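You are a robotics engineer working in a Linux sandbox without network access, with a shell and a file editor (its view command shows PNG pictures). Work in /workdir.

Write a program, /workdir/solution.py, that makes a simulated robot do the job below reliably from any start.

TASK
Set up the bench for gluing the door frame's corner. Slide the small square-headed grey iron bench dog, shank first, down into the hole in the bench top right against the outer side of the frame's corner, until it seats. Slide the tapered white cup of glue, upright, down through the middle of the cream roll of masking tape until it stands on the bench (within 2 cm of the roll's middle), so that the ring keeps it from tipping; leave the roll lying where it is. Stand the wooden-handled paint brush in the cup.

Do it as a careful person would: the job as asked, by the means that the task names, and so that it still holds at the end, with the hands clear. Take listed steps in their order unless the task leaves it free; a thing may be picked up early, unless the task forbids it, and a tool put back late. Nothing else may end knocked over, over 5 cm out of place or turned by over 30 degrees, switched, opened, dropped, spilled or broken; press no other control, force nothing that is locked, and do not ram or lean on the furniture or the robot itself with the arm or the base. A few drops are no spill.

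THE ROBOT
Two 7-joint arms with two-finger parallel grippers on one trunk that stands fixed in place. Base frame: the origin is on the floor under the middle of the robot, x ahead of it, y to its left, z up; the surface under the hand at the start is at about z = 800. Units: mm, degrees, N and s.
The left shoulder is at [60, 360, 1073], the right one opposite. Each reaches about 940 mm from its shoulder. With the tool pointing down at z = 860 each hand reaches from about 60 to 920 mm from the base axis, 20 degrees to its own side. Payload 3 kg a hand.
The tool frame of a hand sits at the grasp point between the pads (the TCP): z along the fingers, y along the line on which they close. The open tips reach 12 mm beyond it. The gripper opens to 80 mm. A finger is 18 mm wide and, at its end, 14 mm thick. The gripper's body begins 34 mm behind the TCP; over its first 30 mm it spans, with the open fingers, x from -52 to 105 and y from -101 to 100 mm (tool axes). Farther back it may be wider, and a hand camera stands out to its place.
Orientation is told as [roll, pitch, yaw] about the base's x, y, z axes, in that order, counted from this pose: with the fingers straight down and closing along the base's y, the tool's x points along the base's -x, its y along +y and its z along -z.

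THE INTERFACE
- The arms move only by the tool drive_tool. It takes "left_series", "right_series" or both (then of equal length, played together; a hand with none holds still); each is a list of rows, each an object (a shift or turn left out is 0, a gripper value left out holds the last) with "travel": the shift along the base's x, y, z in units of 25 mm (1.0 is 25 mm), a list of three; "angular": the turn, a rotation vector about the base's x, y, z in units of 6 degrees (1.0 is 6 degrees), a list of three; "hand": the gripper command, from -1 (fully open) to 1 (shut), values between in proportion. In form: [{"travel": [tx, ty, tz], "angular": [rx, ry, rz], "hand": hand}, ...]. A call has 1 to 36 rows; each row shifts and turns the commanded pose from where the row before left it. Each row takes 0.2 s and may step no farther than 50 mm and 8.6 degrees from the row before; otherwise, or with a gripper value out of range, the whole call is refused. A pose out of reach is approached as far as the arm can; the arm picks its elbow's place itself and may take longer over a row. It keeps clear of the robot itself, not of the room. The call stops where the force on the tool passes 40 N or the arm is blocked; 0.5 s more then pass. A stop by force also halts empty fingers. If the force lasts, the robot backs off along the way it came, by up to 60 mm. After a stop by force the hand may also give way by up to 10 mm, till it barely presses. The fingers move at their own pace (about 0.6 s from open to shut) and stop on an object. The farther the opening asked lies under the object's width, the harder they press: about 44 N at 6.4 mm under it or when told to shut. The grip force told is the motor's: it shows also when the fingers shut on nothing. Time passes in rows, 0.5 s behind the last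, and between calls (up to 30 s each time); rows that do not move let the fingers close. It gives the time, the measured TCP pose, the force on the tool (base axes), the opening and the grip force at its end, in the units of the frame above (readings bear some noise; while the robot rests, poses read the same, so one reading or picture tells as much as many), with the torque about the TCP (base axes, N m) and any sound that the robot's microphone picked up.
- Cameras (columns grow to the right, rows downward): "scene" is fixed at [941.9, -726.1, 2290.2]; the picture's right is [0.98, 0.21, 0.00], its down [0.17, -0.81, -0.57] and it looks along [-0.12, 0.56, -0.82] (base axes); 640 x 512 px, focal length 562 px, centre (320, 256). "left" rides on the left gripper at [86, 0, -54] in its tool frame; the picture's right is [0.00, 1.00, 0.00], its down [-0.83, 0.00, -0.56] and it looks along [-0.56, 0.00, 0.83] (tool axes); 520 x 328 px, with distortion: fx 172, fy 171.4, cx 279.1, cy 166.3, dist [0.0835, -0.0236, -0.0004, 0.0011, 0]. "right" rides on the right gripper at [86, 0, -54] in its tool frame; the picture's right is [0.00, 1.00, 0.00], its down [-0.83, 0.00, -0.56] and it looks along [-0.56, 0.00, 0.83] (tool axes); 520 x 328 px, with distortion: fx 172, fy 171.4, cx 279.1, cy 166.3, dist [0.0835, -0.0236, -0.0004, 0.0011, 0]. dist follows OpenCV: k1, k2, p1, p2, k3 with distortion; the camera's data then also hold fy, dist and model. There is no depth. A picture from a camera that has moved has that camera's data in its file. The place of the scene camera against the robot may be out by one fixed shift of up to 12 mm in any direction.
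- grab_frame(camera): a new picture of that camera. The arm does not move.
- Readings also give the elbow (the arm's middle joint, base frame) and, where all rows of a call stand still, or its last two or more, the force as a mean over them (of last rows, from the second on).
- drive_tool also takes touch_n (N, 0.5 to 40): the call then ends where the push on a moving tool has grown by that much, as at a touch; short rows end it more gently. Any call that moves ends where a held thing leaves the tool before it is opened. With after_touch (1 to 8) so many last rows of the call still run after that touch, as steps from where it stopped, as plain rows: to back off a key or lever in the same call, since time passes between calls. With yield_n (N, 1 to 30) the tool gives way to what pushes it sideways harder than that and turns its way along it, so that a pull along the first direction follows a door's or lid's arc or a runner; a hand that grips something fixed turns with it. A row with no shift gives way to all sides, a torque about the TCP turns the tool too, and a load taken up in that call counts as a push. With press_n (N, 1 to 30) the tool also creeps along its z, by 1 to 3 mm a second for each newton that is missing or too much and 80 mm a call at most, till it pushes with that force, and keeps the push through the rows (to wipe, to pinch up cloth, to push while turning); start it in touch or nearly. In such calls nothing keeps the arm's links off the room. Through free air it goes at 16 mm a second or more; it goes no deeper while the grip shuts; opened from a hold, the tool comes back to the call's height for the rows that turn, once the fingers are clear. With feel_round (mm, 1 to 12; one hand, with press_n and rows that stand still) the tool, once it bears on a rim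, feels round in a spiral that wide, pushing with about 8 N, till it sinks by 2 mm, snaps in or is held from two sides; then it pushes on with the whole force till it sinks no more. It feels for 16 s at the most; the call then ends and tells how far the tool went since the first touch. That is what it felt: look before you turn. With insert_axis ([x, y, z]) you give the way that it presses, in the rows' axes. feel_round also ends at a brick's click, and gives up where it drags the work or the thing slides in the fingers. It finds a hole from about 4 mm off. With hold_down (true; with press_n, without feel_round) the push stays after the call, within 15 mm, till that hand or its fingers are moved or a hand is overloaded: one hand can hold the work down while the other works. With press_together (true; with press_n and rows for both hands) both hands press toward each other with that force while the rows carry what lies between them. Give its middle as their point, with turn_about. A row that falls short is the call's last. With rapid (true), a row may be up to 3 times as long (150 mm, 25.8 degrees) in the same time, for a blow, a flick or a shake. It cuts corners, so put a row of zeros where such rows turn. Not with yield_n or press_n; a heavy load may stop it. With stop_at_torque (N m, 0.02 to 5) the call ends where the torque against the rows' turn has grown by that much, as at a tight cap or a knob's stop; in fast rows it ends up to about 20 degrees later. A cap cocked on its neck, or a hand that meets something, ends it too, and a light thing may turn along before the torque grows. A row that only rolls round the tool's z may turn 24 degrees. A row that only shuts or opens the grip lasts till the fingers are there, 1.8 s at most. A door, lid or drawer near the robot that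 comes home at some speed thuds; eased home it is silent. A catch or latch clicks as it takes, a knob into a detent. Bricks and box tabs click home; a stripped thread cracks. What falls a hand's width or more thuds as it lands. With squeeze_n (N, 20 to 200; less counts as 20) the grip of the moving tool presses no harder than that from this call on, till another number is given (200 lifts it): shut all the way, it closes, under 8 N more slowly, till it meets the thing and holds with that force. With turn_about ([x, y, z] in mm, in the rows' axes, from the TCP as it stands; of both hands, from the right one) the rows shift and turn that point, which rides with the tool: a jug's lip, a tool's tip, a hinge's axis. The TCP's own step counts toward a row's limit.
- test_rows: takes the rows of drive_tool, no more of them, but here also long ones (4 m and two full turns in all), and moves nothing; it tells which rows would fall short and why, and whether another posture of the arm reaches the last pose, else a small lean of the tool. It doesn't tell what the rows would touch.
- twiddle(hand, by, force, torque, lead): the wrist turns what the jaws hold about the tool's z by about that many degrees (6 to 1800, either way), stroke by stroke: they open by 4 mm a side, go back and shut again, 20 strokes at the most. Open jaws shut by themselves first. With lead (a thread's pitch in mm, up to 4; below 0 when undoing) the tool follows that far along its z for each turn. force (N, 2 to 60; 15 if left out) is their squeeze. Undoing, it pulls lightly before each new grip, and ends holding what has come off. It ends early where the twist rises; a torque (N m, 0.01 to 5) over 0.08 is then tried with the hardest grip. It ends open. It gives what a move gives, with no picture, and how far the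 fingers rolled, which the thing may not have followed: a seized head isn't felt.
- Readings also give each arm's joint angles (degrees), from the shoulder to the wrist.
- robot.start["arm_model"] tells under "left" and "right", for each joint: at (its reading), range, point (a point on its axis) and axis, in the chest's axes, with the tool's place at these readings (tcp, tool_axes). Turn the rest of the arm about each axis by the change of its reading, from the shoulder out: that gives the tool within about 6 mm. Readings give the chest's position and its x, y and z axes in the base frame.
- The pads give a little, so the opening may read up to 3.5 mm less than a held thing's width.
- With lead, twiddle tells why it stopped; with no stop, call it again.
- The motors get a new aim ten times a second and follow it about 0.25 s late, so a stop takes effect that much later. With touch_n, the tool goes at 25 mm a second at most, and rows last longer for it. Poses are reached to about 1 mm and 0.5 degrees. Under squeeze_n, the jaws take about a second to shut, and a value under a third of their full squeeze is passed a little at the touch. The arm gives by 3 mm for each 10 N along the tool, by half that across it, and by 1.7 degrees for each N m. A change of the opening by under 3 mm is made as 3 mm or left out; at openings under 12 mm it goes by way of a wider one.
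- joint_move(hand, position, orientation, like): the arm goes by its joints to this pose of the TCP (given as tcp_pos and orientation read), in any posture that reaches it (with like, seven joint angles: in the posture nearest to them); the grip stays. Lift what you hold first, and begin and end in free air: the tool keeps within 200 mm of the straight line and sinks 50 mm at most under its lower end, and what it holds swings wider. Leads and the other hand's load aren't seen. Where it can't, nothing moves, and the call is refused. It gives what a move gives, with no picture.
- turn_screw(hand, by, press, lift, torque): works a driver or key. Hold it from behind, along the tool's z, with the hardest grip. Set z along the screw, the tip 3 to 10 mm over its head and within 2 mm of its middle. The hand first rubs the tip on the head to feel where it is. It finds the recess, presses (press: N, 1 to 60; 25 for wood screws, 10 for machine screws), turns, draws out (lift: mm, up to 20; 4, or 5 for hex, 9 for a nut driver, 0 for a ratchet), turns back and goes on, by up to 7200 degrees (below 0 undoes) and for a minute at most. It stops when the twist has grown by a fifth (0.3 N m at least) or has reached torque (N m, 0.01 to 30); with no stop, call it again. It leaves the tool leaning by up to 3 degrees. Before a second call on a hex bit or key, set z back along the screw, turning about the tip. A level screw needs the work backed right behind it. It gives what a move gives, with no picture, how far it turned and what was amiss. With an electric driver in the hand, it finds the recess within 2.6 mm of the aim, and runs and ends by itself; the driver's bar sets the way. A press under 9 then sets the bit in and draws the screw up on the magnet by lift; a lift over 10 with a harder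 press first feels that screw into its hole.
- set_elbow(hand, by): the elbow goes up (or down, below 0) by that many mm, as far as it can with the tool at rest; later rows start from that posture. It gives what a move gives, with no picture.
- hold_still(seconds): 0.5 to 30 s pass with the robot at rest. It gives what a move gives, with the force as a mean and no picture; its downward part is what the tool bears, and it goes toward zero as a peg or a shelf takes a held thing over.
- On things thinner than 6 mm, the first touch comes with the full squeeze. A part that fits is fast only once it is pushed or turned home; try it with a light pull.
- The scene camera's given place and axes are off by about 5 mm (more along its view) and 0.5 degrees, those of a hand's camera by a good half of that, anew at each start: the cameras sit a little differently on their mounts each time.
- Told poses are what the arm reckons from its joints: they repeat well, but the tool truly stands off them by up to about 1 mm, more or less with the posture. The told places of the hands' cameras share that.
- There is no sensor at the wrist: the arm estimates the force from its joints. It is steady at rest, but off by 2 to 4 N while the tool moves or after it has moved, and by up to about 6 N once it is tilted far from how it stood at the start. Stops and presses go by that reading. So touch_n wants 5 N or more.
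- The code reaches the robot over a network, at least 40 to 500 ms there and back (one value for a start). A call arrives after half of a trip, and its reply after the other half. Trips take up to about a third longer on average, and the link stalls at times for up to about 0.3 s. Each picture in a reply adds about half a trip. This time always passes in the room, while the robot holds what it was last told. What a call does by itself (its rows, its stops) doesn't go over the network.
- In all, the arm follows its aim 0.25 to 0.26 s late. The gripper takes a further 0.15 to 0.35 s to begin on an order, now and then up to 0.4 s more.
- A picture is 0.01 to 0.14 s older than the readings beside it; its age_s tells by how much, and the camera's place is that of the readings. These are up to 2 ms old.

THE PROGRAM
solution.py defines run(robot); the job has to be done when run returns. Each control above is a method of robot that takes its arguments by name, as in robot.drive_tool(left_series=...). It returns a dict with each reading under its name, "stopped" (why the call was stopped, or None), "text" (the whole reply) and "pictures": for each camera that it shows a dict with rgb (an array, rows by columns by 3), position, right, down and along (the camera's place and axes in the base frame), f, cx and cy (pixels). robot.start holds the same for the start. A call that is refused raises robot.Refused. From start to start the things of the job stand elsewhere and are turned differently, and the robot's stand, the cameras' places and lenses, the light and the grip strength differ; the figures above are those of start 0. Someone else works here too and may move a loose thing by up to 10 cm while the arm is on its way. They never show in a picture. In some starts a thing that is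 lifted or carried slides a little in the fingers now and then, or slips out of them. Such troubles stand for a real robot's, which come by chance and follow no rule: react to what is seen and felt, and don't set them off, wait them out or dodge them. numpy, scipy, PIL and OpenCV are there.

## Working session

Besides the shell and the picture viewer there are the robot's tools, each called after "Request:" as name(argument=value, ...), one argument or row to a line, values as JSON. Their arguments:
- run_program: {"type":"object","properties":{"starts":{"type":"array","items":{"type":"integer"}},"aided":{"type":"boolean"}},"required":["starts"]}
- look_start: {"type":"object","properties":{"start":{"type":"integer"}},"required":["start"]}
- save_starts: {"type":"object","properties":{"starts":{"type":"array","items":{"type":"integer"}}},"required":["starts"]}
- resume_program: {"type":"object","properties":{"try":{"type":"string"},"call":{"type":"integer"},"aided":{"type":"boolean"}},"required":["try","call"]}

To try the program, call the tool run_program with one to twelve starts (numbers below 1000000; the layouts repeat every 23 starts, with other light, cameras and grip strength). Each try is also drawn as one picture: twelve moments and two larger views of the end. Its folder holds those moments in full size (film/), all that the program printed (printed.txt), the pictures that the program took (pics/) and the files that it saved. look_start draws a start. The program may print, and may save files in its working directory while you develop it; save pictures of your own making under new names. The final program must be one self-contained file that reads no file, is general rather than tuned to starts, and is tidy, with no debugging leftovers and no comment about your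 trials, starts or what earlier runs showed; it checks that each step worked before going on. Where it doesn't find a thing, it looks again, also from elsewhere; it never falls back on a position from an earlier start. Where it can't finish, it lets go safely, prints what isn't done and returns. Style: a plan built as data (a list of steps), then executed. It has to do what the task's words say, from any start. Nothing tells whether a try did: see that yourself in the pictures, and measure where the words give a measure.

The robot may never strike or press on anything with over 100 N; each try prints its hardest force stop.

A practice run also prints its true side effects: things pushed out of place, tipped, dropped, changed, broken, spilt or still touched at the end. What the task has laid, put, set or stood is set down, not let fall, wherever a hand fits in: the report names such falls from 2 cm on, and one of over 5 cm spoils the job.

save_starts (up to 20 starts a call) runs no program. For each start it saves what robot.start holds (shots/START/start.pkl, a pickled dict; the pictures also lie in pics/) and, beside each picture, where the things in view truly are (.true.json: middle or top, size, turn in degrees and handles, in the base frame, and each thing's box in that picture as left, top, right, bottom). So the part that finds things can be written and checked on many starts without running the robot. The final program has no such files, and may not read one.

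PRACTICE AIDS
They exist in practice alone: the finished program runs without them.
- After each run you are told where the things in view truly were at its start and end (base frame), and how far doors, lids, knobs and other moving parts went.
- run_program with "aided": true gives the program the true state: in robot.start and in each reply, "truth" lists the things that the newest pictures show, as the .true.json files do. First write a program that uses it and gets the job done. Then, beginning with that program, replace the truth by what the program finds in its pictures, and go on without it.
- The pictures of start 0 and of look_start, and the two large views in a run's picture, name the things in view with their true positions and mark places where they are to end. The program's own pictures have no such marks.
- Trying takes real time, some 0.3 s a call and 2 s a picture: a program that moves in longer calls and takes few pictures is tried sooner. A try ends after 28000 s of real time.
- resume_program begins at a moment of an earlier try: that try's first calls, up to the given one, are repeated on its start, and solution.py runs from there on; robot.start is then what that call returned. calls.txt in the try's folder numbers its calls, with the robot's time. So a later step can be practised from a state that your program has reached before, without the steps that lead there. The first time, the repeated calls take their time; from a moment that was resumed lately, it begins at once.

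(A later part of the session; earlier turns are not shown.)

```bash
            view = self.look_out(*lookout)
            for corner in sightings(view, [CORNER], 0.65)[:1]:
                self.bench.note(self.calibrate(self.right, corner, [view]))
                self.calibrate(self.left, self.bench.things["frame"], [])
                return
        raise Setback("the frame's corner with the dog hole is not to be seen")

    def corner_is_measured(self):
        return self.left in self.calibrated

    def survey(self):
        for lookout in LOOKOUTS[4::-1]:
            view = self.look_out(*lookout)
            self.take_stock(view, [name for name in SHAPES if name not in self.bench.things])
            if lookout is LOOKOUTS[0] and (blue := blue_thing(view)):
                self.bench.note(blue)

    def seat_dog(self):
        dog = self.find("bench dog")
        if dog.shape is not DOG:
            foot, rests_as = ((57.5, 0, 14), DOG) if dog.shape is LYING_DOG else ((14, 0, 17.5), LYING_DOG)
            if transfer := self.make_way(dog, self.bench.free_spots(dog, foot, 90, 0)):
                self.shift(transfer, rests_as)
            return False
        corner = self.bench.things["frame"]
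        hole = Target(corner.pose.p - SHANK * Z, square_with=corner.yaw, approach=corner.pose.R @ (-30 * X))
        transfer = self.make_way(dog, [hole])
        if transfer is None:
            return False
        self.pick_up(transfer)
        self.carry(transfer)
        arm, seat = transfer.arm, transfer.place
        over_hole = seat.shifted((SHANK + 7) * Z)
        arm.move(over_hole.shifted(hole.approach), over_hole, speed=50)
        arm.move(over_hole)
        if not arm.feel(seat.shifted((SHANK - 6) * Z), speed=8):
            arm.feel(seat.shifted(2 * Z))
        if arm.pose.p[2] > seat.p[2] + 6:
            arm.drive([{}] * 5, press_n=10, feel_round=6, insert_axis=[0, 0, -1])
        if arm.pose.p[2] < seat.p[2] + SHANK - 8:
            arm.feel(arm.pose.at_height(seat.p[2] - 6), speed=8, force=10)
        self.check_hold()
        if arm.pose.p[2] > seat.p[2] + 6:
            raise Setback("the bench dog did not go down into the hole")
        self.let_go(arm, transfer.grip.opening)
        arm.rise(self.bench.safe_height())
        return True

    def dog_is_seated(self):
        corner = self.bench.things["frame"]
        views = [self.look_at(self.right, corner.pose.p + 35 * Z, 170, yaw, (0, -15)) for yaw in (-30, 30)]
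        dog = refine(views, SEATED_DOG, corner.pose)
        if dog.support < 0.6 or norm(dog.pose.p - corner.pose.p) > 3:
            return False
        self.bench.note(dog)
        return True

    def stand_cup(self):
        roll = self.find("tape roll")
        transfer = self.make_way(self.find("cup"), [Target(roll.pose.p)])
        if transfer is None:
            return False
        self.pick_up(transfer)
        self.carry(transfer)
        arm = transfer.arm
        for _ in range(5):
            view = arm.look()
            found = [refine([view], ROLL, roll.pose)]
            if found[0].support < 0.4:
                found = [one for one in sightings(view, [ROLL], 0.4) if one.apart(roll) < 140]
            if not found:
                raise Setback("the tape roll is no longer below the cup")
            moved, roll = found[0].apart(roll), self.bench.note(found[0])
            transfer.target = Target(roll.pose.p)
            if moved < 4:
                break
            arm.move(transfer.place.at_height(arm.pose.p[2]), speed=80)
        self.regard_load(transfer, view)
        self.lower(transfer, 8)
        self.let_go(arm, 24)
        self.bench.note(Sighting(CUP, roll.pose))
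        arm.rise(self.bench.safe_height())
        return True

    def cup_in_roll(self, views):
        """Whether the views show the cup standing on the bench in the middle of the roll."""
        cup = refine(views, CUP, self.bench.things["cup"].pose, (8, 5, 3))
        roll = refine(views, ROLL_ROUND_CUP, cup.pose, (8, 5, 3))
        if cup.support < 0.55 or roll.support < 0.4 or cup.apart(roll) > 12:
            return False
        self.bench.note(cup)
        self.bench.note(replace(roll, shape=ROLL))
        return True

    def cup_stands(self):
        if not {"cup", "tape roll"} <= set(self.bench.things):
            return False
        middle = self.bench.things["cup"].middle
        return self.cup_in_roll([self.look_at(self.left, middle + shift * Y, 210) for shift in (-55, 55)])

    def stand_brush(self):
        brush = self.find("brush")
        floor = self.bench.things["cup"].pose.p + CUP_FLOOR * Z
        transfer = self.make_way(brush, [Target(floor, BRUSH_TIP, tip=90)])
        if transfer is None:
            return False
        self.pick_up(transfer)
        self.carry(transfer)
        arm = transfer.arm
        self.regard_load(transfer, arm.look())
        self.lower(transfer, 14)
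        back = -heading(bearing(arm.pose.R @ Z))
        tip = (arm.pose @ transfer.grip.tool.inverse())(BRUSH_TIP)
        lean = Pose(tip + Z, turn(11 * np.cross(Z, back))) @ Pose(-tip, np.eye(3))
        arm.feel(lean @ arm.pose)
        self.let_go(arm, 60)
        self.bench.note(Sighting(STANDING_BRUSH, self.bench.things["cup"].pose))
        arm.move(arm.pose.shifted(30 * back), speed=40)
        arm.move(arm.pose.shifted(60 * back + 30 * Z), speed=100)
        arm.rise(self.bench.safe_height())
        return True

    def brush_stands(self):
        cup, known = self.bench.things["cup"], self.bench.things.get("brush")
        self.bench.note(Sighting(STANDING_BRUSH, cup.pose))
        views = [self.look_at(self.left, cup.pose.p + 90 * Z + shift * Y, 300) for shift in (-90, 90)]
        upright = turn(90 * Y)

        def place(values):
            R = turn((yaw + values[0]) * Z) @ turn(values[1] * X + (15 + values[2]) * Y) @ upright
            return Pose(cup.pose.p + (values[3], values[4], CUP_FLOOR) - R @ BRUSH_TIP, R)

        supports = []
        for yaw in range(0, 360, 15):
            supports.append(fit(views, BRUSH_HANDLE, place, np.array([8, 4, 4, 4, 4]), (8, 4, 2))[1])
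        if max(supports) > 0.6:
            return self.cup_in_roll(views)
        del self.bench.things["brush"]
        if known:
            self.bench.note(known if known.shape is BRUSH else Sighting(BRUSH, cup.pose))
        self.cup_in_roll(views)
        return False

    def clear_hands(self):
        for arm in (self.left, self.right):
            self.park(arm)


@dataclass
class Step:
    """A part of the job: what it is, how to have a go at it, how to see that it is done, and how often to try."""
    text: str
    act: Callable
    is_done: Callable = None
    tries: int = 3


PLAN = [
    Step("find the dog hole at the frame's corner", Job.measure_corner),
    Step("look over the bench", Job.survey),
    Step("seat the bench dog in the hole", Job.seat_dog, Job.dog_is_seated, tries=30),
    Step("stand the cup in the tape roll", Job.stand_cup, Job.cup_stands, tries=8),
    Step("stand the brush in the cup", Job.stand_brush, Job.brush_stands, tries=25),
    Step("take the hands clear", Job.clear_hands),
]


def carry_out(job, step, troubles):
    """Try a step until it is seen to be done; tell whether it is."""
    for _ in range(step.tries):
        try:
            if step.act(job) is not False and (step.is_done is None or step.is_done(job)):
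                return True
        except troubles as trouble:
            print(f"{step.text}: {trouble}")
            with suppress(*troubles):
                job.recover()
            if isinstance(trouble, Lost):
                with suppress(*troubles):
                    return step.is_done(job)
                return False
    return False


def run(robot):
    job, troubles = Job(robot), (Setback, robot.Refused)
    for number, step in enumerate(PLAN):
        if not carry_out(job, step, troubles):
            with suppress(*troubles):
                job.clear_hands()
            print("Not done: " + "; ".join(step.text for step in PLAN[number:-1] or PLAN[-1:]) + ".")
            return
    print("Done: the dog is seated, the cup stands in the roll and the brush in the cup.")
E
python3 - <<'E'
s=open('parts/00_head.py').read()
s=s.replace("from dataclasses import","from contextlib import suppress\nfrom dataclasses import")
s=s.replace('''    """A step did not work out; it may be tried afresh."""
''','''    """A step did not work out; it may be tried afresh."""


class Lost(Setback):
    """A thing was not found from any of the places to look from."""
''')
open('parts/00_head.py','w').write(s)
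s=open('parts/15_things.py').read()
s=s.replace('STANDING_BRUSH =','BRUSH_HANDLE = replace(BRUSH, outlines=(polyline(np.r_[BRUSH_SIDE[-2::-1], BRUSH_SIDE[1:-1] * (1, -1)], 8.5, 4),),\n                       tolerance=2.5)\nSTANDING_BRUSH =')
open('parts/15_things.py','w').write(s)
s=open('parts/25_plan.py').read()
s=s.replace('''class Bench:''','''@dataclass
class Holding:
    """The transfer under way, and the route by which the thing was carried."""
    transfer: Transfer
    trail: list


class Bench:''')
open('parts/25_plan.py','w').write(s)
E
cat > hooks.py <<'E'


# ======== development hooks
import pickle as _pk, time as _tm, traceback as _tb
np.set_printoptions(precision=1, suppress=True, linewidth=200)
_LOG = []; _T = {}; _J = []
_NAMES = {"bench dog": "iron bench dog", "cup": "glue cup", "tape roll": "masking tape", "brush": "paint brush", "frame": "dog hole", "water pot": "brush water pot"}
def _truth():
    for o in _J[0].left.readings.get("truth") or []: _T[o["name"]] = o
def _t(name):
    _truth(); o = _T.get(_NAMES.get(name, name))
    return None if o is None else np.array(o.get("centre", o.get("top")), float)
def _say(*a): print(f"[{_J[0].left.readings['time_s']:.0f}]", *a)
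def _sh(shape): return next((k for k, v in globals().items() if v is shape), shape.name)
def _desc(s):
    if s is None: return "None"
    t = _t(s.shape.name); m = s.pose.p if s.shape is CORNER else s.middle
    return f"{_sh(s.shape)} {m[:2]} yaw {s.yaw:.0f} sup {s.support:.2f}" + ("" if t is None else f" err {m[:2] - t[:2]}")
def _wrap(cls, name, after=None, before=None):
    f = getattr(cls, name)
    def g(self, *a, **k):
        if before: before(self, *a, **k)
        t0 = _tm.process_time(); r = f(self, *a, **k)
        if after: after(self, r, _tm.process_time() - t0, *a, **k)
        return r
    setattr(cls, name, g)
_vi = View.__init__
def _vinit(self, picture, *a):
    _vi(self, picture, *a); self.pic = dict(picture)
View.__init__ = _vinit
def _looked(arm, v, dt):
    import sys
    _truth(); tags = [f.name for f in _tb.extract_stack() if f.name not in ("g", "_looked", "<listcomp>")][-3:]
    _LOG.append(dict(pic=v.pic, side=arm.side, tag="/".join(tags), p=v.tool.p, R=v.tool.R, w=arm.opening, truth=dict(_T), err=arm.mount_error.copy(), t=arm.readings["time_s"], things={k: (_sh(s.shape), s.pose.p, s.pose.R) for k, s in _J[0].bench.things.items()}))
_wrap(Arm, "look", _looked)
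_wrap(Job, "__init__", lambda j, *a: _J.append(j))
_wrap(Job, "calibrate", lambda j, r, dt, arm, *a: _say("cal", arm.side, _desc(r), arm.mount_error))
_wrap(Job, "confirm", lambda j, r, dt, g: _say("confirm", _desc(r), f"#{len(_LOG) - 1}"))
_wrap(Job, "survey", lambda j, r, dt: _say("survey", "; ".join(f"{_sh(s.shape)}{s.middle[:2].round()}" for s in j.bench.things.values())))
def _tr(b, r, dt, *a):
    _say("plan", None if r is None else f"{r.arm.side} grip {(GRIPS[r.thing.shape] + SHIFTING_GRIPS.get(r.thing.shape, [])).index(r.grip)} yaw {r.thing.yaw:.0f} swing {r.swing:.0f} tip {r.target.tip} to {r.target.point} q {r.angles.round()}", f"{dt:.1f}s")
_wrap(Bench, "best_transfer", _tr)
def _held(tr):
    t = _t(tr.thing.shape.name)
    if t is None: return ""
    b = tr.thing.shape.block; pose = tr.arm.pose @ tr.grip.tool.inverse()
    return f"held err {pose(np.r_[np.add(b.low, b.high), b.top] / 2) - t} tilt {_T[_NAMES[tr.thing.shape.name]].get('tilt')}"
_wrap(Job, "pick_up", lambda j, r, dt, tr: _say("picked", f"w {tr.arm.opening:.1f} f {tr.arm.read('grip_force'):.0f} sup {tr.thing.support:.2f}", _held(tr), f"#{len(_LOG) - 1}"))
_wrap(Job, "carry", lambda j, r, dt, tr: _say("carried", _held(tr), tr.arm.read("joint angles").round()))
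_wrap(Job, "regard_load", lambda j, r, dt, tr, v: _say("regarded", _held(tr), f"#{len(_LOG) - 1}"))
_wrap(Job, "lower", lambda j, r, dt, tr, s: _say("lowered", f"dz {tr.arm.pose.p[2] - tr.place.p[2]:.1f}", tr.arm.read("ft_force"), _held(tr)))
def _drove(arm, r, dt, rows, **o):
    if "feel_round" in o: _say("feel_round", arm.readings["text"][:260].replace("\n", " "), arm.pose.p)
    elif r and "as much as" not in r: _say("STOP", arm.pose.p, r[:70])
_wrap(Arm, "drive", _drove)
for _s in PLAN:
    if _s.is_done:
        def _mk(f):
            def g(job):
                r = f(job); _say(f.__name__, r, f"#{len(_LOG) - 1}"); return r
            return g
        _s.is_done = _mk(_s.is_done)
_run = run
def run(robot):
    try: _run(robot)
    finally:
        _truth(); _pk.dump(_LOG, open("data.pkl", "wb"))
        for n in ("iron bench dog", "glue cup", "paint brush"):
            if n in _T: print(n, _T[n]["centre"], "tilt", _T[n]["tilt"], end="; ")
E
cat > build.sh <<'E'
#!/bin/bash
cd /workdir/dev
if [ "$1" = final ]; then cat parts/*.py > ../solution.py; else cat parts/*.py hooks.py > ../solution.py; fi
python3 -c "import ast;ast.parse(open('../solution.py').read())" && wc -l ../solution.py
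E
chmod +x build.sh; ./build.sh
cat > plantest.py <<'E'
from lib import *
import pickle,sys
np.set_printoptions(precision=0,suppress=True,linewidth=200)
class Rb: pass
for s in ds.runs():
    rb=Rb(); rb.start=pickle.load(open(f'../shots/{s%23}/start.pkl','rb')); job=Job(rb); D=ds.load(s); t0=D[5]['truth']; t=D[-1]['truth']; b=job.bench
    hole=on_bench(*T(D[-1],'dog hole')[:2]); b.note(Sighting(CORNER,hole))
    def P(o,back=0): return on_bench(*o['centre'][:2],o['yaw'])@Pose(-back*X,np.eye(3))
    dog=b.note(Sighting(DOG,P(t0['iron bench dog']))); cup=b.note(Sighting(CUP,on_bench(*t['glue cup']['centre'][:2]))); roll=b.note(Sighting(ROLL,P(t['masking tape']))); br=b.note(Sighting(BRUSH,P(t['paint brush'],39)))
    b.note(Sighting(POT,hole.shifted([292,600,0]))); b.note(blue_thing(V(D[0])))
    def go(th,tg,grips=None):
        t=time.time(); grips=grips or GRIPS[th.shape]; r=b.best_transfer(th,grips,tg,job.arms_for(th)); dt=time.time()-t
        if r is None: print(f'   {th.shape.name} NONE {dt:.1f}s',end=''); return
        ro=b.route(r); st=r.arm.joints.strain_along(ro+[r.place],r.angles)
        print(f'   {th.shape.name[-5:]} {r.arm.side[0]} g{grips.index(r.grip)} y{bearing(r.pick.R@-X):.0f} sw{r.swing:.0f} st{r.arm.joints.strain(r.angles):.1f}/{st:.1f} h{max(p.p[2] for p in ro)-r.pick.p[2]:.0f} {dt:.1f}s',end=''); return r
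    print(s%23,end='')
    go(dog,[Target(hole.p-40*Z,square_with=0,approach=-30*X)]); b.note(Sighting(SEATED_DOG,hole))
    go(cup,[Target(roll.pose.p)]); b.note(Sighting(CUP,roll.pose))
    if not go(br,[Target(roll.pose.p+7*Z,BRUSH_TIP,tip=90)]): go(br,b.free_spots(br,(0,0,0),0,50),GRIPS[BRUSH]+SHIFTING_GRIPS[BRUSH])
    print()
E
python3 plantest.py
```

```text
1284 ../solution.py
1   h dog r g0 y-17 sw17 st0.0/0.0 h28 0.1s   cup l g0 y60 sw0 st0.0/0.0 h53 0.5s   brush l g0 y-45 sw-30 st0.0/0.0 h186 0.1s
2   h dog r g0 y25 sw-25 st0.0/0.0 h28 0.1s   cup l g0 y0 sw0 st0.0/0.0 h53 0.2s   brush l g1 y-146 sw30 st0.0/0.0 h186 0.4s
3   h dog r g0 y8 sw-8 st0.0/0.0 h28 0.1s   cup l g3 y60 sw0 st0.0/0.0 h53 0.6s   brush NONE 1.6s   brush r g2 y107 sw0 st0.0/0.0 h28 2.9s
4   h dog r g0 y-42 sw42 st0.0/0.0 h28 0.1s   cup l g0 y0 sw0 st0.0/0.0 h53 0.2s   brush l g0 y29 sw-150 st0.4/0.4 h186 2.3s
5   h dog r g0 y-36 sw36 st0.0/0.0 h28 0.1s   cup l g0 y0 sw0 st0.0/0.0 h53 0.2s   brush l g0 y-43 sw0 st0.0/0.0 h186 0.1s
6   h dog r g0 y34 sw-34 st0.0/0.0 h28 0.1s   cup NONE 31.8s   brush l g0 y-71 sw30 st0.0/0.0 h186 0.2s
7   h dog r g0 y-0 sw0 st0.0/0.0 h28 0.1s   cup l g0 y0 sw0 st0.0/0.0 h53 0.2s   brush l g0 y-62 sw0 st0.0/0.0 h186 0.1s
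8   h dog r g0 y-2 sw2 st0.0/0.0 h103 0.1s   cup l g3 y0 sw0 st0.0/0.0 h53 0.2s   brush l g0 y-49 sw0 st0.0/0.0 h186 0.1s
9   h dog r g0 y41 sw-41 st0.0/0.0 h28 0.1s   cup l g3 y0 sw0 st0.0/0.0 h53 0.3s   brush l g2 y-76 sw-30 st0.0/0.0 h186 1.2s
10   h dog r g0 y-3 sw3 st0.0/0.0 h28 0.1s   cup l g3 y0 sw-30 st0.0/0.0 h53 1.9s   brush l g0 y-35 sw0 st0.0/0.0 h186 0.1s
11   h dog r g0 y26 sw-26 st0.0/0.0 h28 0.1s   cup l g3 y0 sw0 st0.0/0.0 h53 0.3s   brush l g0 y-34 sw0 st0.0/0.0 h186 0.1s
12   h dog r g0 y-40 sw40 st0.0/0.0 h28 0.1s   cup l g0 y0 sw0 st0.0/0.0 h53 0.2s   brush l g0 y-116 sw30 st0.0/0.0 h186 0.2s
13   h dog r g0 y27 sw-27 st0.0/0.0 h28 0.1s   cup l g3 y30 sw0 st0.1/0.0 h53 0.4s   brush l g0 y-55 sw0 st0.4/0.6 h186 0.8s
14   h dog r g0 y36 sw-36 st0.0/0.0 h28 0.1s   cup l g0 y30 sw0 st0.0/0.0 h53 0.3s   brush l g1 y-151 sw90 st0.3/0.2 h186 0.7s
15   h dog r g0 y30 sw-30 st0.0/0.0 h28 0.1s   cup l g3 y0 sw0 st0.0/0.0 h53 0.2s   brush l g2 y-82 sw-30 st0.0/0.0 h186 0.6s
16   h dog r g0 y-45 sw45 st0.0/0.0 h28 0.1s   cup l g0 y0 sw0 st0.0/0.0 h53 0.2s   brush l g0 y-64 sw0 st0.0/0.0 h186 0.1s
17   h dog r g0 y-4 sw4 st0.0/0.0 h28 0.1s   cup l g0 y0 sw0 st0.0/0.0 h53 0.2s   brush l g0 y-95 sw0 st0.0/0.0 h186 0.1s
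18   h dog r g0 y7 sw-7 st0.0/0.0 h28 0.1s   cup l g0 y30 sw0 st0.0/0.0 h53 0.3s   brush l g0 y-114 sw60 st0.0/0.0 h186 0.2s
19   h dog r g0 y-3 sw3 st0.0/0.0 h28 0.1s   cup l g0 y0 sw0 st0.0/0.0 h53 0.2s   brush l g0 y-101 sw0 st0.0/0.0 h186 0.1s
20   h dog r g0 y-9 sw9 st0.0/0.0 h28 0.1s   cup l g3 y30 sw0 st0.0/0.0 h53 0.3s   brush l g2 y-29 sw-60 st0.0/0.0 h186 0.7s
21   h dog r g0 y-3 sw3 st0.0/0.0 h28 0.1s   cup l g3 y30 sw-30 st0.0/0.0 h53 0.8s   brush l g0 y60 sw-150 st0.0/0.0 h186 0.5s
22   h dog r g0 y-7 sw7 st0.0/0.0 h28 0.1s   cup l g0 y0 sw0 st0.0/0.0 h53 0.2s   brush NONE 1.7s   brush r g0 y125 sw0 st0.0/0.0 h28 0.2s
0   h dog r g0 y21 sw-21 st0.0/0.0 h28 0.1s   cup l g0 y0 sw0 st0.0/0.0 h53 0.2s   brush l g0 y-6 sw-30 st0.0/0.1 h186 0.1s
```

```bash
cd /workdir; ls; ls dev dev/parts; wc -l dev/parts/*.py dev/hooks.py solution.py; cat dev/build.sh; cat dev/parts/00_head.py dev/parts/10_vision.py
```

```text
dev
pics
runs
shots
solution.py
start0
dev:
F.pkl
a.png
b.png
blue.py
build.sh
cams.py
col.py
collect.py
dims.py
dims2.py
dims3.py
ds.py
err.pkl
ev.pkl
ev.py
geo.py
h0.png
hooks.py
kin.py
lib.py
m0.png
m1.png
m2.png
m3.png
parts
plantest.py
show.py
summ.py
t1.py
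t2.py
t3.py
t4.py
t5.py
xlib.py

dev/parts:
00_head.py
10_vision.py
15_things.py
20_arm.py
25_plan.py
30_task.py
    91 dev/parts/00_head.py
   272 dev/parts/10_vision.py
   132 dev/parts/15_things.py
   148 dev/parts/20_arm.py
   158 dev/parts/25_plan.py
   414 dev/parts/30_task.py
    69 dev/hooks.py
  1284 solution.py
  2568 total
#!/bin/bash
cd /workdir/dev
if [ "$1" = final ]; then cat parts/*.py > ../solution.py; else cat parts/*.py hooks.py > ../solution.py; fi
python3 -c "import ast;ast.parse(open('../solution.py').read())" && wc -l ../solution.py
"""Set up the bench for gluing: seat the bench dog, stand the cup in the tape roll, stand the brush in the cup.

Lengths are in mm and angles in degrees, in the robot's base frame unless said otherwise.
"""
from contextlib import suppress
from dataclasses import dataclass, replace
from typing import Callable

import cv2
import numpy as np
from scipy.optimize import least_squares
from scipy.spatial.transform import Rotation

BENCH = 800.0
WORK_AREA = ((170.0, 1050.0), (-750.0, 750.0))
X, Y, Z = np.eye(3)


class Setback(Exception):
    """A step did not work out; it may be tried afresh."""


class Lost(Setback):
    """A thing was not found from any of the places to look from."""


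# ---------------------------------------------------------------- geometry

def turn(vector):
    """The rotation matrix of a rotation vector."""
    return Rotation.from_rotvec(vector, degrees=True).as_matrix()


def turn_between(first, second):
    """The rotation vector that takes one orientation to another."""
    return Rotation.from_matrix(second @ first.T).as_rotvec(degrees=True)


def norm(vector):
    return np.linalg.norm(vector, axis=-1)


def wrap(angle):
    return (angle + 180) % 360 - 180


def bearing(vector):
    return np.degrees(np.arctan2(vector[1], vector[0]))


def heading(angle):
    angle = np.radians(angle)
    return np.stack([np.cos(angle), np.sin(angle), 0 * angle], -1)


@dataclass
class Pose:
    p: np.ndarray
    R: np.ndarray

    def __matmul__(self, other):
        return Pose(self.p + self.R @ other.p, self.R @ other.R)

    def __call__(self, points):
        return np.asarray(points, float) @ self.R.T + self.p

    def inverse(self):
        return Pose(-self.R.T @ self.p, self.R.T)

    def shifted(self, by):
        return Pose(self.p + by, self.R)

    def at_height(self, z):
        return self.shifted((z - self.p[2]) * Z)

    def toward(self, other, share):
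        return Pose(self.p + share * (other.p - self.p), turn(share * turn_between(self.R, other.R)) @ self.R)


def on_bench(x, y, yaw=0.0):
    return Pose(np.array([x, y, BENCH]), turn(yaw * Z))


TOOL_DOWN = np.diag([-1.0, 1.0, -1.0])


def pointing(yaw, lean=0.0):
    """A tool orientation: fingers down, the camera facing along yaw; a positive lean raises the camera."""
    return turn(yaw * Z) @ turn(lean * Y) @ TOOL_DOWN



# ---------------------------------------------------------------- pictures

class View:
    """A picture of a hand's camera, with the fingers masked out."""

    def __init__(self, picture, mount_error, tool, opening):
        axes = np.array([picture["right"], picture["down"], picture["along"]]).T
        self.told = Pose(np.array(picture["position"], float), Rotation.from_matrix(axes).as_matrix())
        self.mount_error, self.tool = mount_error, tool
        self.focal = np.array([picture["f"], picture["fy"]])
        self.centre = np.array([picture["cx"], picture["cy"]]) - 0.5
        self.distortion = picture["dist"]
        self.colour = cv2.GaussianBlur(picture["rgb"].astype(np.float32), (0, 0), 0.7)
        self.clear = np.zeros(self.colour.shape[:2], np.float32)
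        self.clear[3:-3, 3:-3] = 1
        for part in gripper_hulls(opening):
            cv2.fillConvexPoly(self.clear, cv2.convexHull(self.pixels(tool(part)).astype(np.int32)), 0)

    @property
    def camera(self):
        return self.told @ Pose(self.mount_error[:3], turn(self.mount_error[3:]))

    def pixels(self, points):
        x, y, z = np.moveaxis(self.camera.inverse()(points), -1, 0)
        z = np.maximum(z, np.hypot(x, y) / 2 + 1e-6)
        x, y = x / z, y / z
        k1, k2, p1, p2, k3 = self.distortion
        r2 = x * x + y * y
        gain = 1 + r2 * (k1 + r2 * (k2 + r2 * k3))
        return np.stack([x * gain + 2 * p1 * x * y + p2 * (r2 + 2 * x * x),
                         y * gain + 2 * p2 * x * y + p1 * (r2 + 2 * y * y)], -1) * self.focal + self.centre

    def colours(self, points):
        return sample(self.colour, self.pixels(points)[None])[0] + 5

    def from_above(self, z, step):
        """The picture laid onto a level plane: the plane's points, their colours and which are in the clear."""
        span = 1.6 * (self.camera.p[2] - BENCH)
        xs, ys = (np.arange(max(low, at - span), min(high, at + span), step)
                  for at, (low, high) in zip(self.camera.p, WORK_AREA))
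        points = np.stack(np.meshgrid(xs, ys, [z], indexing="ij"), -1)[:, :, 0]
        pixels = self.pixels(points)
        return points, sample(self.colour, pixels), sample(self.clear, pixels) > 0.99


def sample(image, pixels):
    return cv2.remap(image, pixels.astype(np.float32), None, cv2.INTER_LINEAR)


def warmth(colours):
    return np.log(colours[..., 0] / colours[..., 2])


def lightness(colours):
    return np.log(colours.mean(-1))


def gripper_hulls(opening):
    """Convex bodies, in tool axes, that cover what the camera sees of the gripper."""
    def slab(x, near, far, z):
        return [(a, b, z) for a in (-x, x) for b in (near, far)]
    inner = opening / 2 - 2
    finger = [slab(12, inner, inner + 17, 14) + slab(12, inner, inner + 19, -8),
              slab(12, inner + 4, inner + 19, -8) + slab(17, inner + 6, inner + 44, -36)]
    return [np.array(part) * (1, side, 1) for part in finger for side in (-1, 1)] + \
           [np.array(slab(26, y, y + 30, -30) + slab(26, y, y + 30, -56)) for y in range(-105, 100, 30)]


# ---------------------------------------------------------------- finding things by their outlines

@dataclass
class Outline:
    """Points along a level edge of a thing, in its own frame, and the edge's direction at each."""
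    points: np.ndarray
    along: np.ndarray


def polyline(corners, height, spacing=2.5):
    corners = np.c_[corners, np.full(len(corners), height)]
    points, along = [], []
    for start, end in zip(corners, corners[1:]):
        count = max(round(norm(end - start) / spacing), 1)
        shares = (np.arange(count) + 0.5) / count
        for share in shares[1:-1] if count > 5 else shares:
            points.append(start + share * (end - start))
            along.append((end - start) / norm(end - start))
    return Outline(np.array(points), np.array(along))


def rectangle(x0, x1, width, height):
    return polyline([(x0, -width / 2), (x1, -width / 2), (x1, width / 2), (x0, width / 2), (x0, -width / 2)], height)


def square(side, height):
    return rectangle(-side / 2, side / 2, side, height)


def circle(radius, height):
    angles = np.arange(0, 360, 7.5)
    return Outline(radius * heading(angles) + height * Z, heading(angles + 90))


@dataclass
class Block:
    """The room that a thing takes up, in its own frame: a rectangle grown by a radius, up to a height."""
    low: tuple
    high: tuple
    radius: float
    top: float

    def sideways(self, points):
        """How far the points are from it, seen from above; below 0 inside."""
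        outside = np.maximum(self.low - points[..., :2], points[..., :2] - self.high)
        return norm(np.maximum(outside, 0)) + np.minimum(outside.max(-1), 0) - self.radius

    def points(self):
        xs = np.linspace(self.low[0], self.high[0], 2 + int(self.high[0] - self.low[0]) // 40)
        core = np.array([(x, y, z) for x in xs for y in (self.low[1], self.high[1]) for z in (0, self.top)])
        return np.unique((core[:, None] + self.radius * heading(np.arange(0, 360, 30))).reshape(-1, 3), axis=0)


@dataclass(eq=False)
class Shape:
    """A thing as it rests on the bench."""
    name: str
    block: Block
    outlines: tuple = ()
    yaws: range = range(1)
    has_its_colours: Callable = None
    step: float = 2.0
    tolerance: float = 1.0

    def __post_init__(self):
        self.points = np.array([point for outline in self.outlines for point in outline.points])
        self.along = np.array([along for outline in self.outlines for along in outline.along])
        self.part = np.repeat(range(len(self.outlines)), [len(outline.points) for outline in self.outlines])


@dataclass
class Sighting:
    shape: Shape
    pose: Pose
    support: float = 1.0

    @property
    def yaw(self):
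        return bearing(self.pose.R @ X)

    @property
    def middle(self):
        block = self.shape.block
        return self.pose(np.r_[np.add(block.low, block.high), block.top] / 2)

    def apart(self, other):
        return norm(self.middle[:2] - other.middle[:2])


def edge_field(colours, clear):
    """Per point the direction of the edge there, by its double angle; near length 1 where the edge is distinct."""
    tone = cv2.GaussianBlur(np.log(colours + 15), (0, 0), 0.6)
    dx, dy = np.gradient(tone, axis=(0, 1))
    field = np.stack([(dx * dx - dy * dy).mean(-1), (2 * dx * dy).mean(-1)], -1)
    field = cv2.GaussianBlur(field, (0, 0), 0.6)
    return field / (norm(field) + 0.03 ** 2)[..., None] * cv2.erode(clear.astype(np.float32), None)[..., None]


def candidates(view, shape, count):
    """The poses on the bench at which the shape's outlines best match the picture's edges."""
    radius = int(np.abs(norm(shape.points[:, :2])).max() / shape.step) + 2
    fields = []
    for outline in shape.outlines:
        points, colours, clear = view.from_above(BENCH + outline.points[0, 2], shape.step)
        fields.append(np.pad(edge_field(colours, clear), ((radius, radius), (radius, radius), (0, 0))))
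    rows, columns = clear.shape
    best, best_yaw = np.zeros((2, rows, columns), np.float32)
    for yaw in shape.yaws:
        score = np.zeros((rows, columns), np.float32)
        for outline, field in zip(shape.outlines, fields):
            cells = np.rint(outline.points @ turn(yaw * Z).T / shape.step).astype(int) + radius
            double = 2 * np.radians(bearing(outline.along.T) + yaw + 90)
            kernel = np.zeros((2 * radius + 1, 2 * radius + 1, 2), np.float32)
            np.add.at(kernel, (cells[:, 0], cells[:, 1]), np.c_[np.cos(double), np.sin(double)])
            score += cv2.matchTemplate(field, kernel, cv2.TM_CCORR) / len(cells) / len(fields)
        best_yaw[score > best] = yaw
        best = np.maximum(best, score)
    peaks = np.argwhere((best == cv2.dilate(best, np.ones((9, 9)))) & (best > 0.2))
    poses = (on_bench(*points[i, j, :2], best_yaw[i, j]) for i, j in sorted(peaks, key=lambda at: -best[tuple(at)])[:60])
    return [pose for pose in poses if shape.has_its_colours(view, pose)][:count]


def nearest_edges(view, shape, pose, reach):
    """For each point of the outline: the edge found across it within reach (pixels), that direction, and whether
    the point is in the clear and the edge a distinct one that runs the right way."""
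    pixels = view.pixels(pose(shape.points))
    along = view.pixels(pose(shape.points + shape.along)) - pixels
    along /= norm(along)[:, None] + 1e-9
    across = along[:, ::-1] * (1, -1)
    offsets = np.arange(-reach - 1, reach + 1.1, 0.5)
    line = pixels[:, None] + offsets[:, None] * across[:, None]
    left, middle, right = (sample(view.colour, line + side * along[:, None]) for side in (-1, 0, 1))
    profile = (left + middle + right) / 3
    slope = norm(profile[:, 2:] - profile[:, :-2])
    crest = (slope[:, 1:-1] >= slope[:, :-2]) & (slope[:, 1:-1] > slope[:, 2:])
    peak = 1 + np.argmax(crest * np.sqrt(slope[:, 1:-1]) * np.exp(-(offsets[2:-2] / reach) ** 2), 1)
    every = np.arange(len(peak))
    before, at, after = (slope[every, peak + k] for k in (-1, 0, 1))
    offset = offsets[peak + 1] + 0.25 * np.clip((before - after) / (before - 2 * at + after - 1e-6), -1, 1)
    seen = sample(view.clear, line).min(1) > 0.99
    distinct = (at > 2.0 + 0.025 * norm(profile[every, peak + 1])) & (at > norm(right - left)[every, peak + 1])
    return pixels + offset[:, None] * across, across, seen, seen & distinct & crest[every, peak - 1]


def fit(views, shape, place, spread, reaches=(5, 3, 2)):
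    """Adjust some values until the outline lies on the edges in all views.

    place(values) gives the thing's pose; spread tells how far each value is likely to be from 0.
    Returns the values and the share of the outline that an edge supports.
    """
    values = np.zeros(len(spread))

    def misses(values):
        points = place(values)(shape.points)
        return [np.sum((view.pixels(points[good]) - found[good]) * across[good], 1)
                for view, (found, across, _, good) in zip(views, edges)]

    def residuals(values):
        miss = np.concatenate(misses(values))
        return np.r_[miss / np.hypot(1, miss / (reach / 4)) ** 0.8, values / spread]

    for reach in reaches:
        edges = [nearest_edges(view, shape, place(values), reach) for view in views]
        values = least_squares(residuals, values, x_scale=spread, method="lm", ftol=1e-4).x
    middle = place(values)(shape.points.mean(0))
    hits, chances = np.zeros((2, len(shape.outlines)))
    for view, miss, (_, _, seen, good) in zip(views, misses(values), edges):
        slack = max(0.8, shape.tolerance * view.focal[0] / norm(middle - view.camera.p))
        hits += np.bincount(shape.part[good], np.abs(miss) < slack, len(hits))
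        chances += np.maximum(np.bincount(shape.part, seen), 0.6 * np.bincount(shape.part))
    return values, np.mean(hits / chances)


def slid(pose, values):
    """The pose, moved in the bench's plane by (x, y, yaw)."""
    return Pose(pose.p + (values[0], values[1], 0), turn(values[2] * Z) @ pose.R)


def refine(views, shape, guess, reaches=(5, 3, 2)):
    spread = np.array([10, 10, 10 if len(shape.yaws) > 1 else 0.01])
    values, support = fit(views, shape, lambda values: slid(guess, values), spread, reaches)
    return Sighting(shape, slid(guess, values), support)


def sightings(view, shapes, least=0.5):
    """All that the picture shows of these shapes, the best supported first."""
    found = [refine([view], shape, guess) for shape in shapes for guess in candidates(view, shape, 3)]
    return sorted((one for one in found if one.support >= least), key=lambda one: -one.support)


def blue_thing(view):
    """The bluest thing that stands below the camera, as something to keep clear of; None if there is none."""
    points, colours, clear = view.from_above(BENCH + 50, 2.0)
    blueness = np.median(warmth(colours[clear] + 10)) - warmth(colours + 10)
    blue = clear & (blueness > 0.27) & (colours[..., 2] > 45) & (norm(points[..., :2] - view.camera.p[:2]) < 330)
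    count, labels = cv2.connectedComponents(cv2.dilate(blue.astype(np.uint8), np.ones((15, 15))))
    blobs = [blue & (labels == label) for label in range(1, count)]
    blobs = [blob for blob in blobs if np.sum(blueness[blob] > 0.5) > 40]
    if not blobs:
        return None
    middle, size, yaw = cv2.minAreaRect(points[max(blobs, key=np.sum)][:, :2].astype(np.float32))
    half = np.array(size) / 2
    return Sighting(Shape("tape measure", Block(-half, half, 0, 70)), on_bench(*middle, yaw))
```

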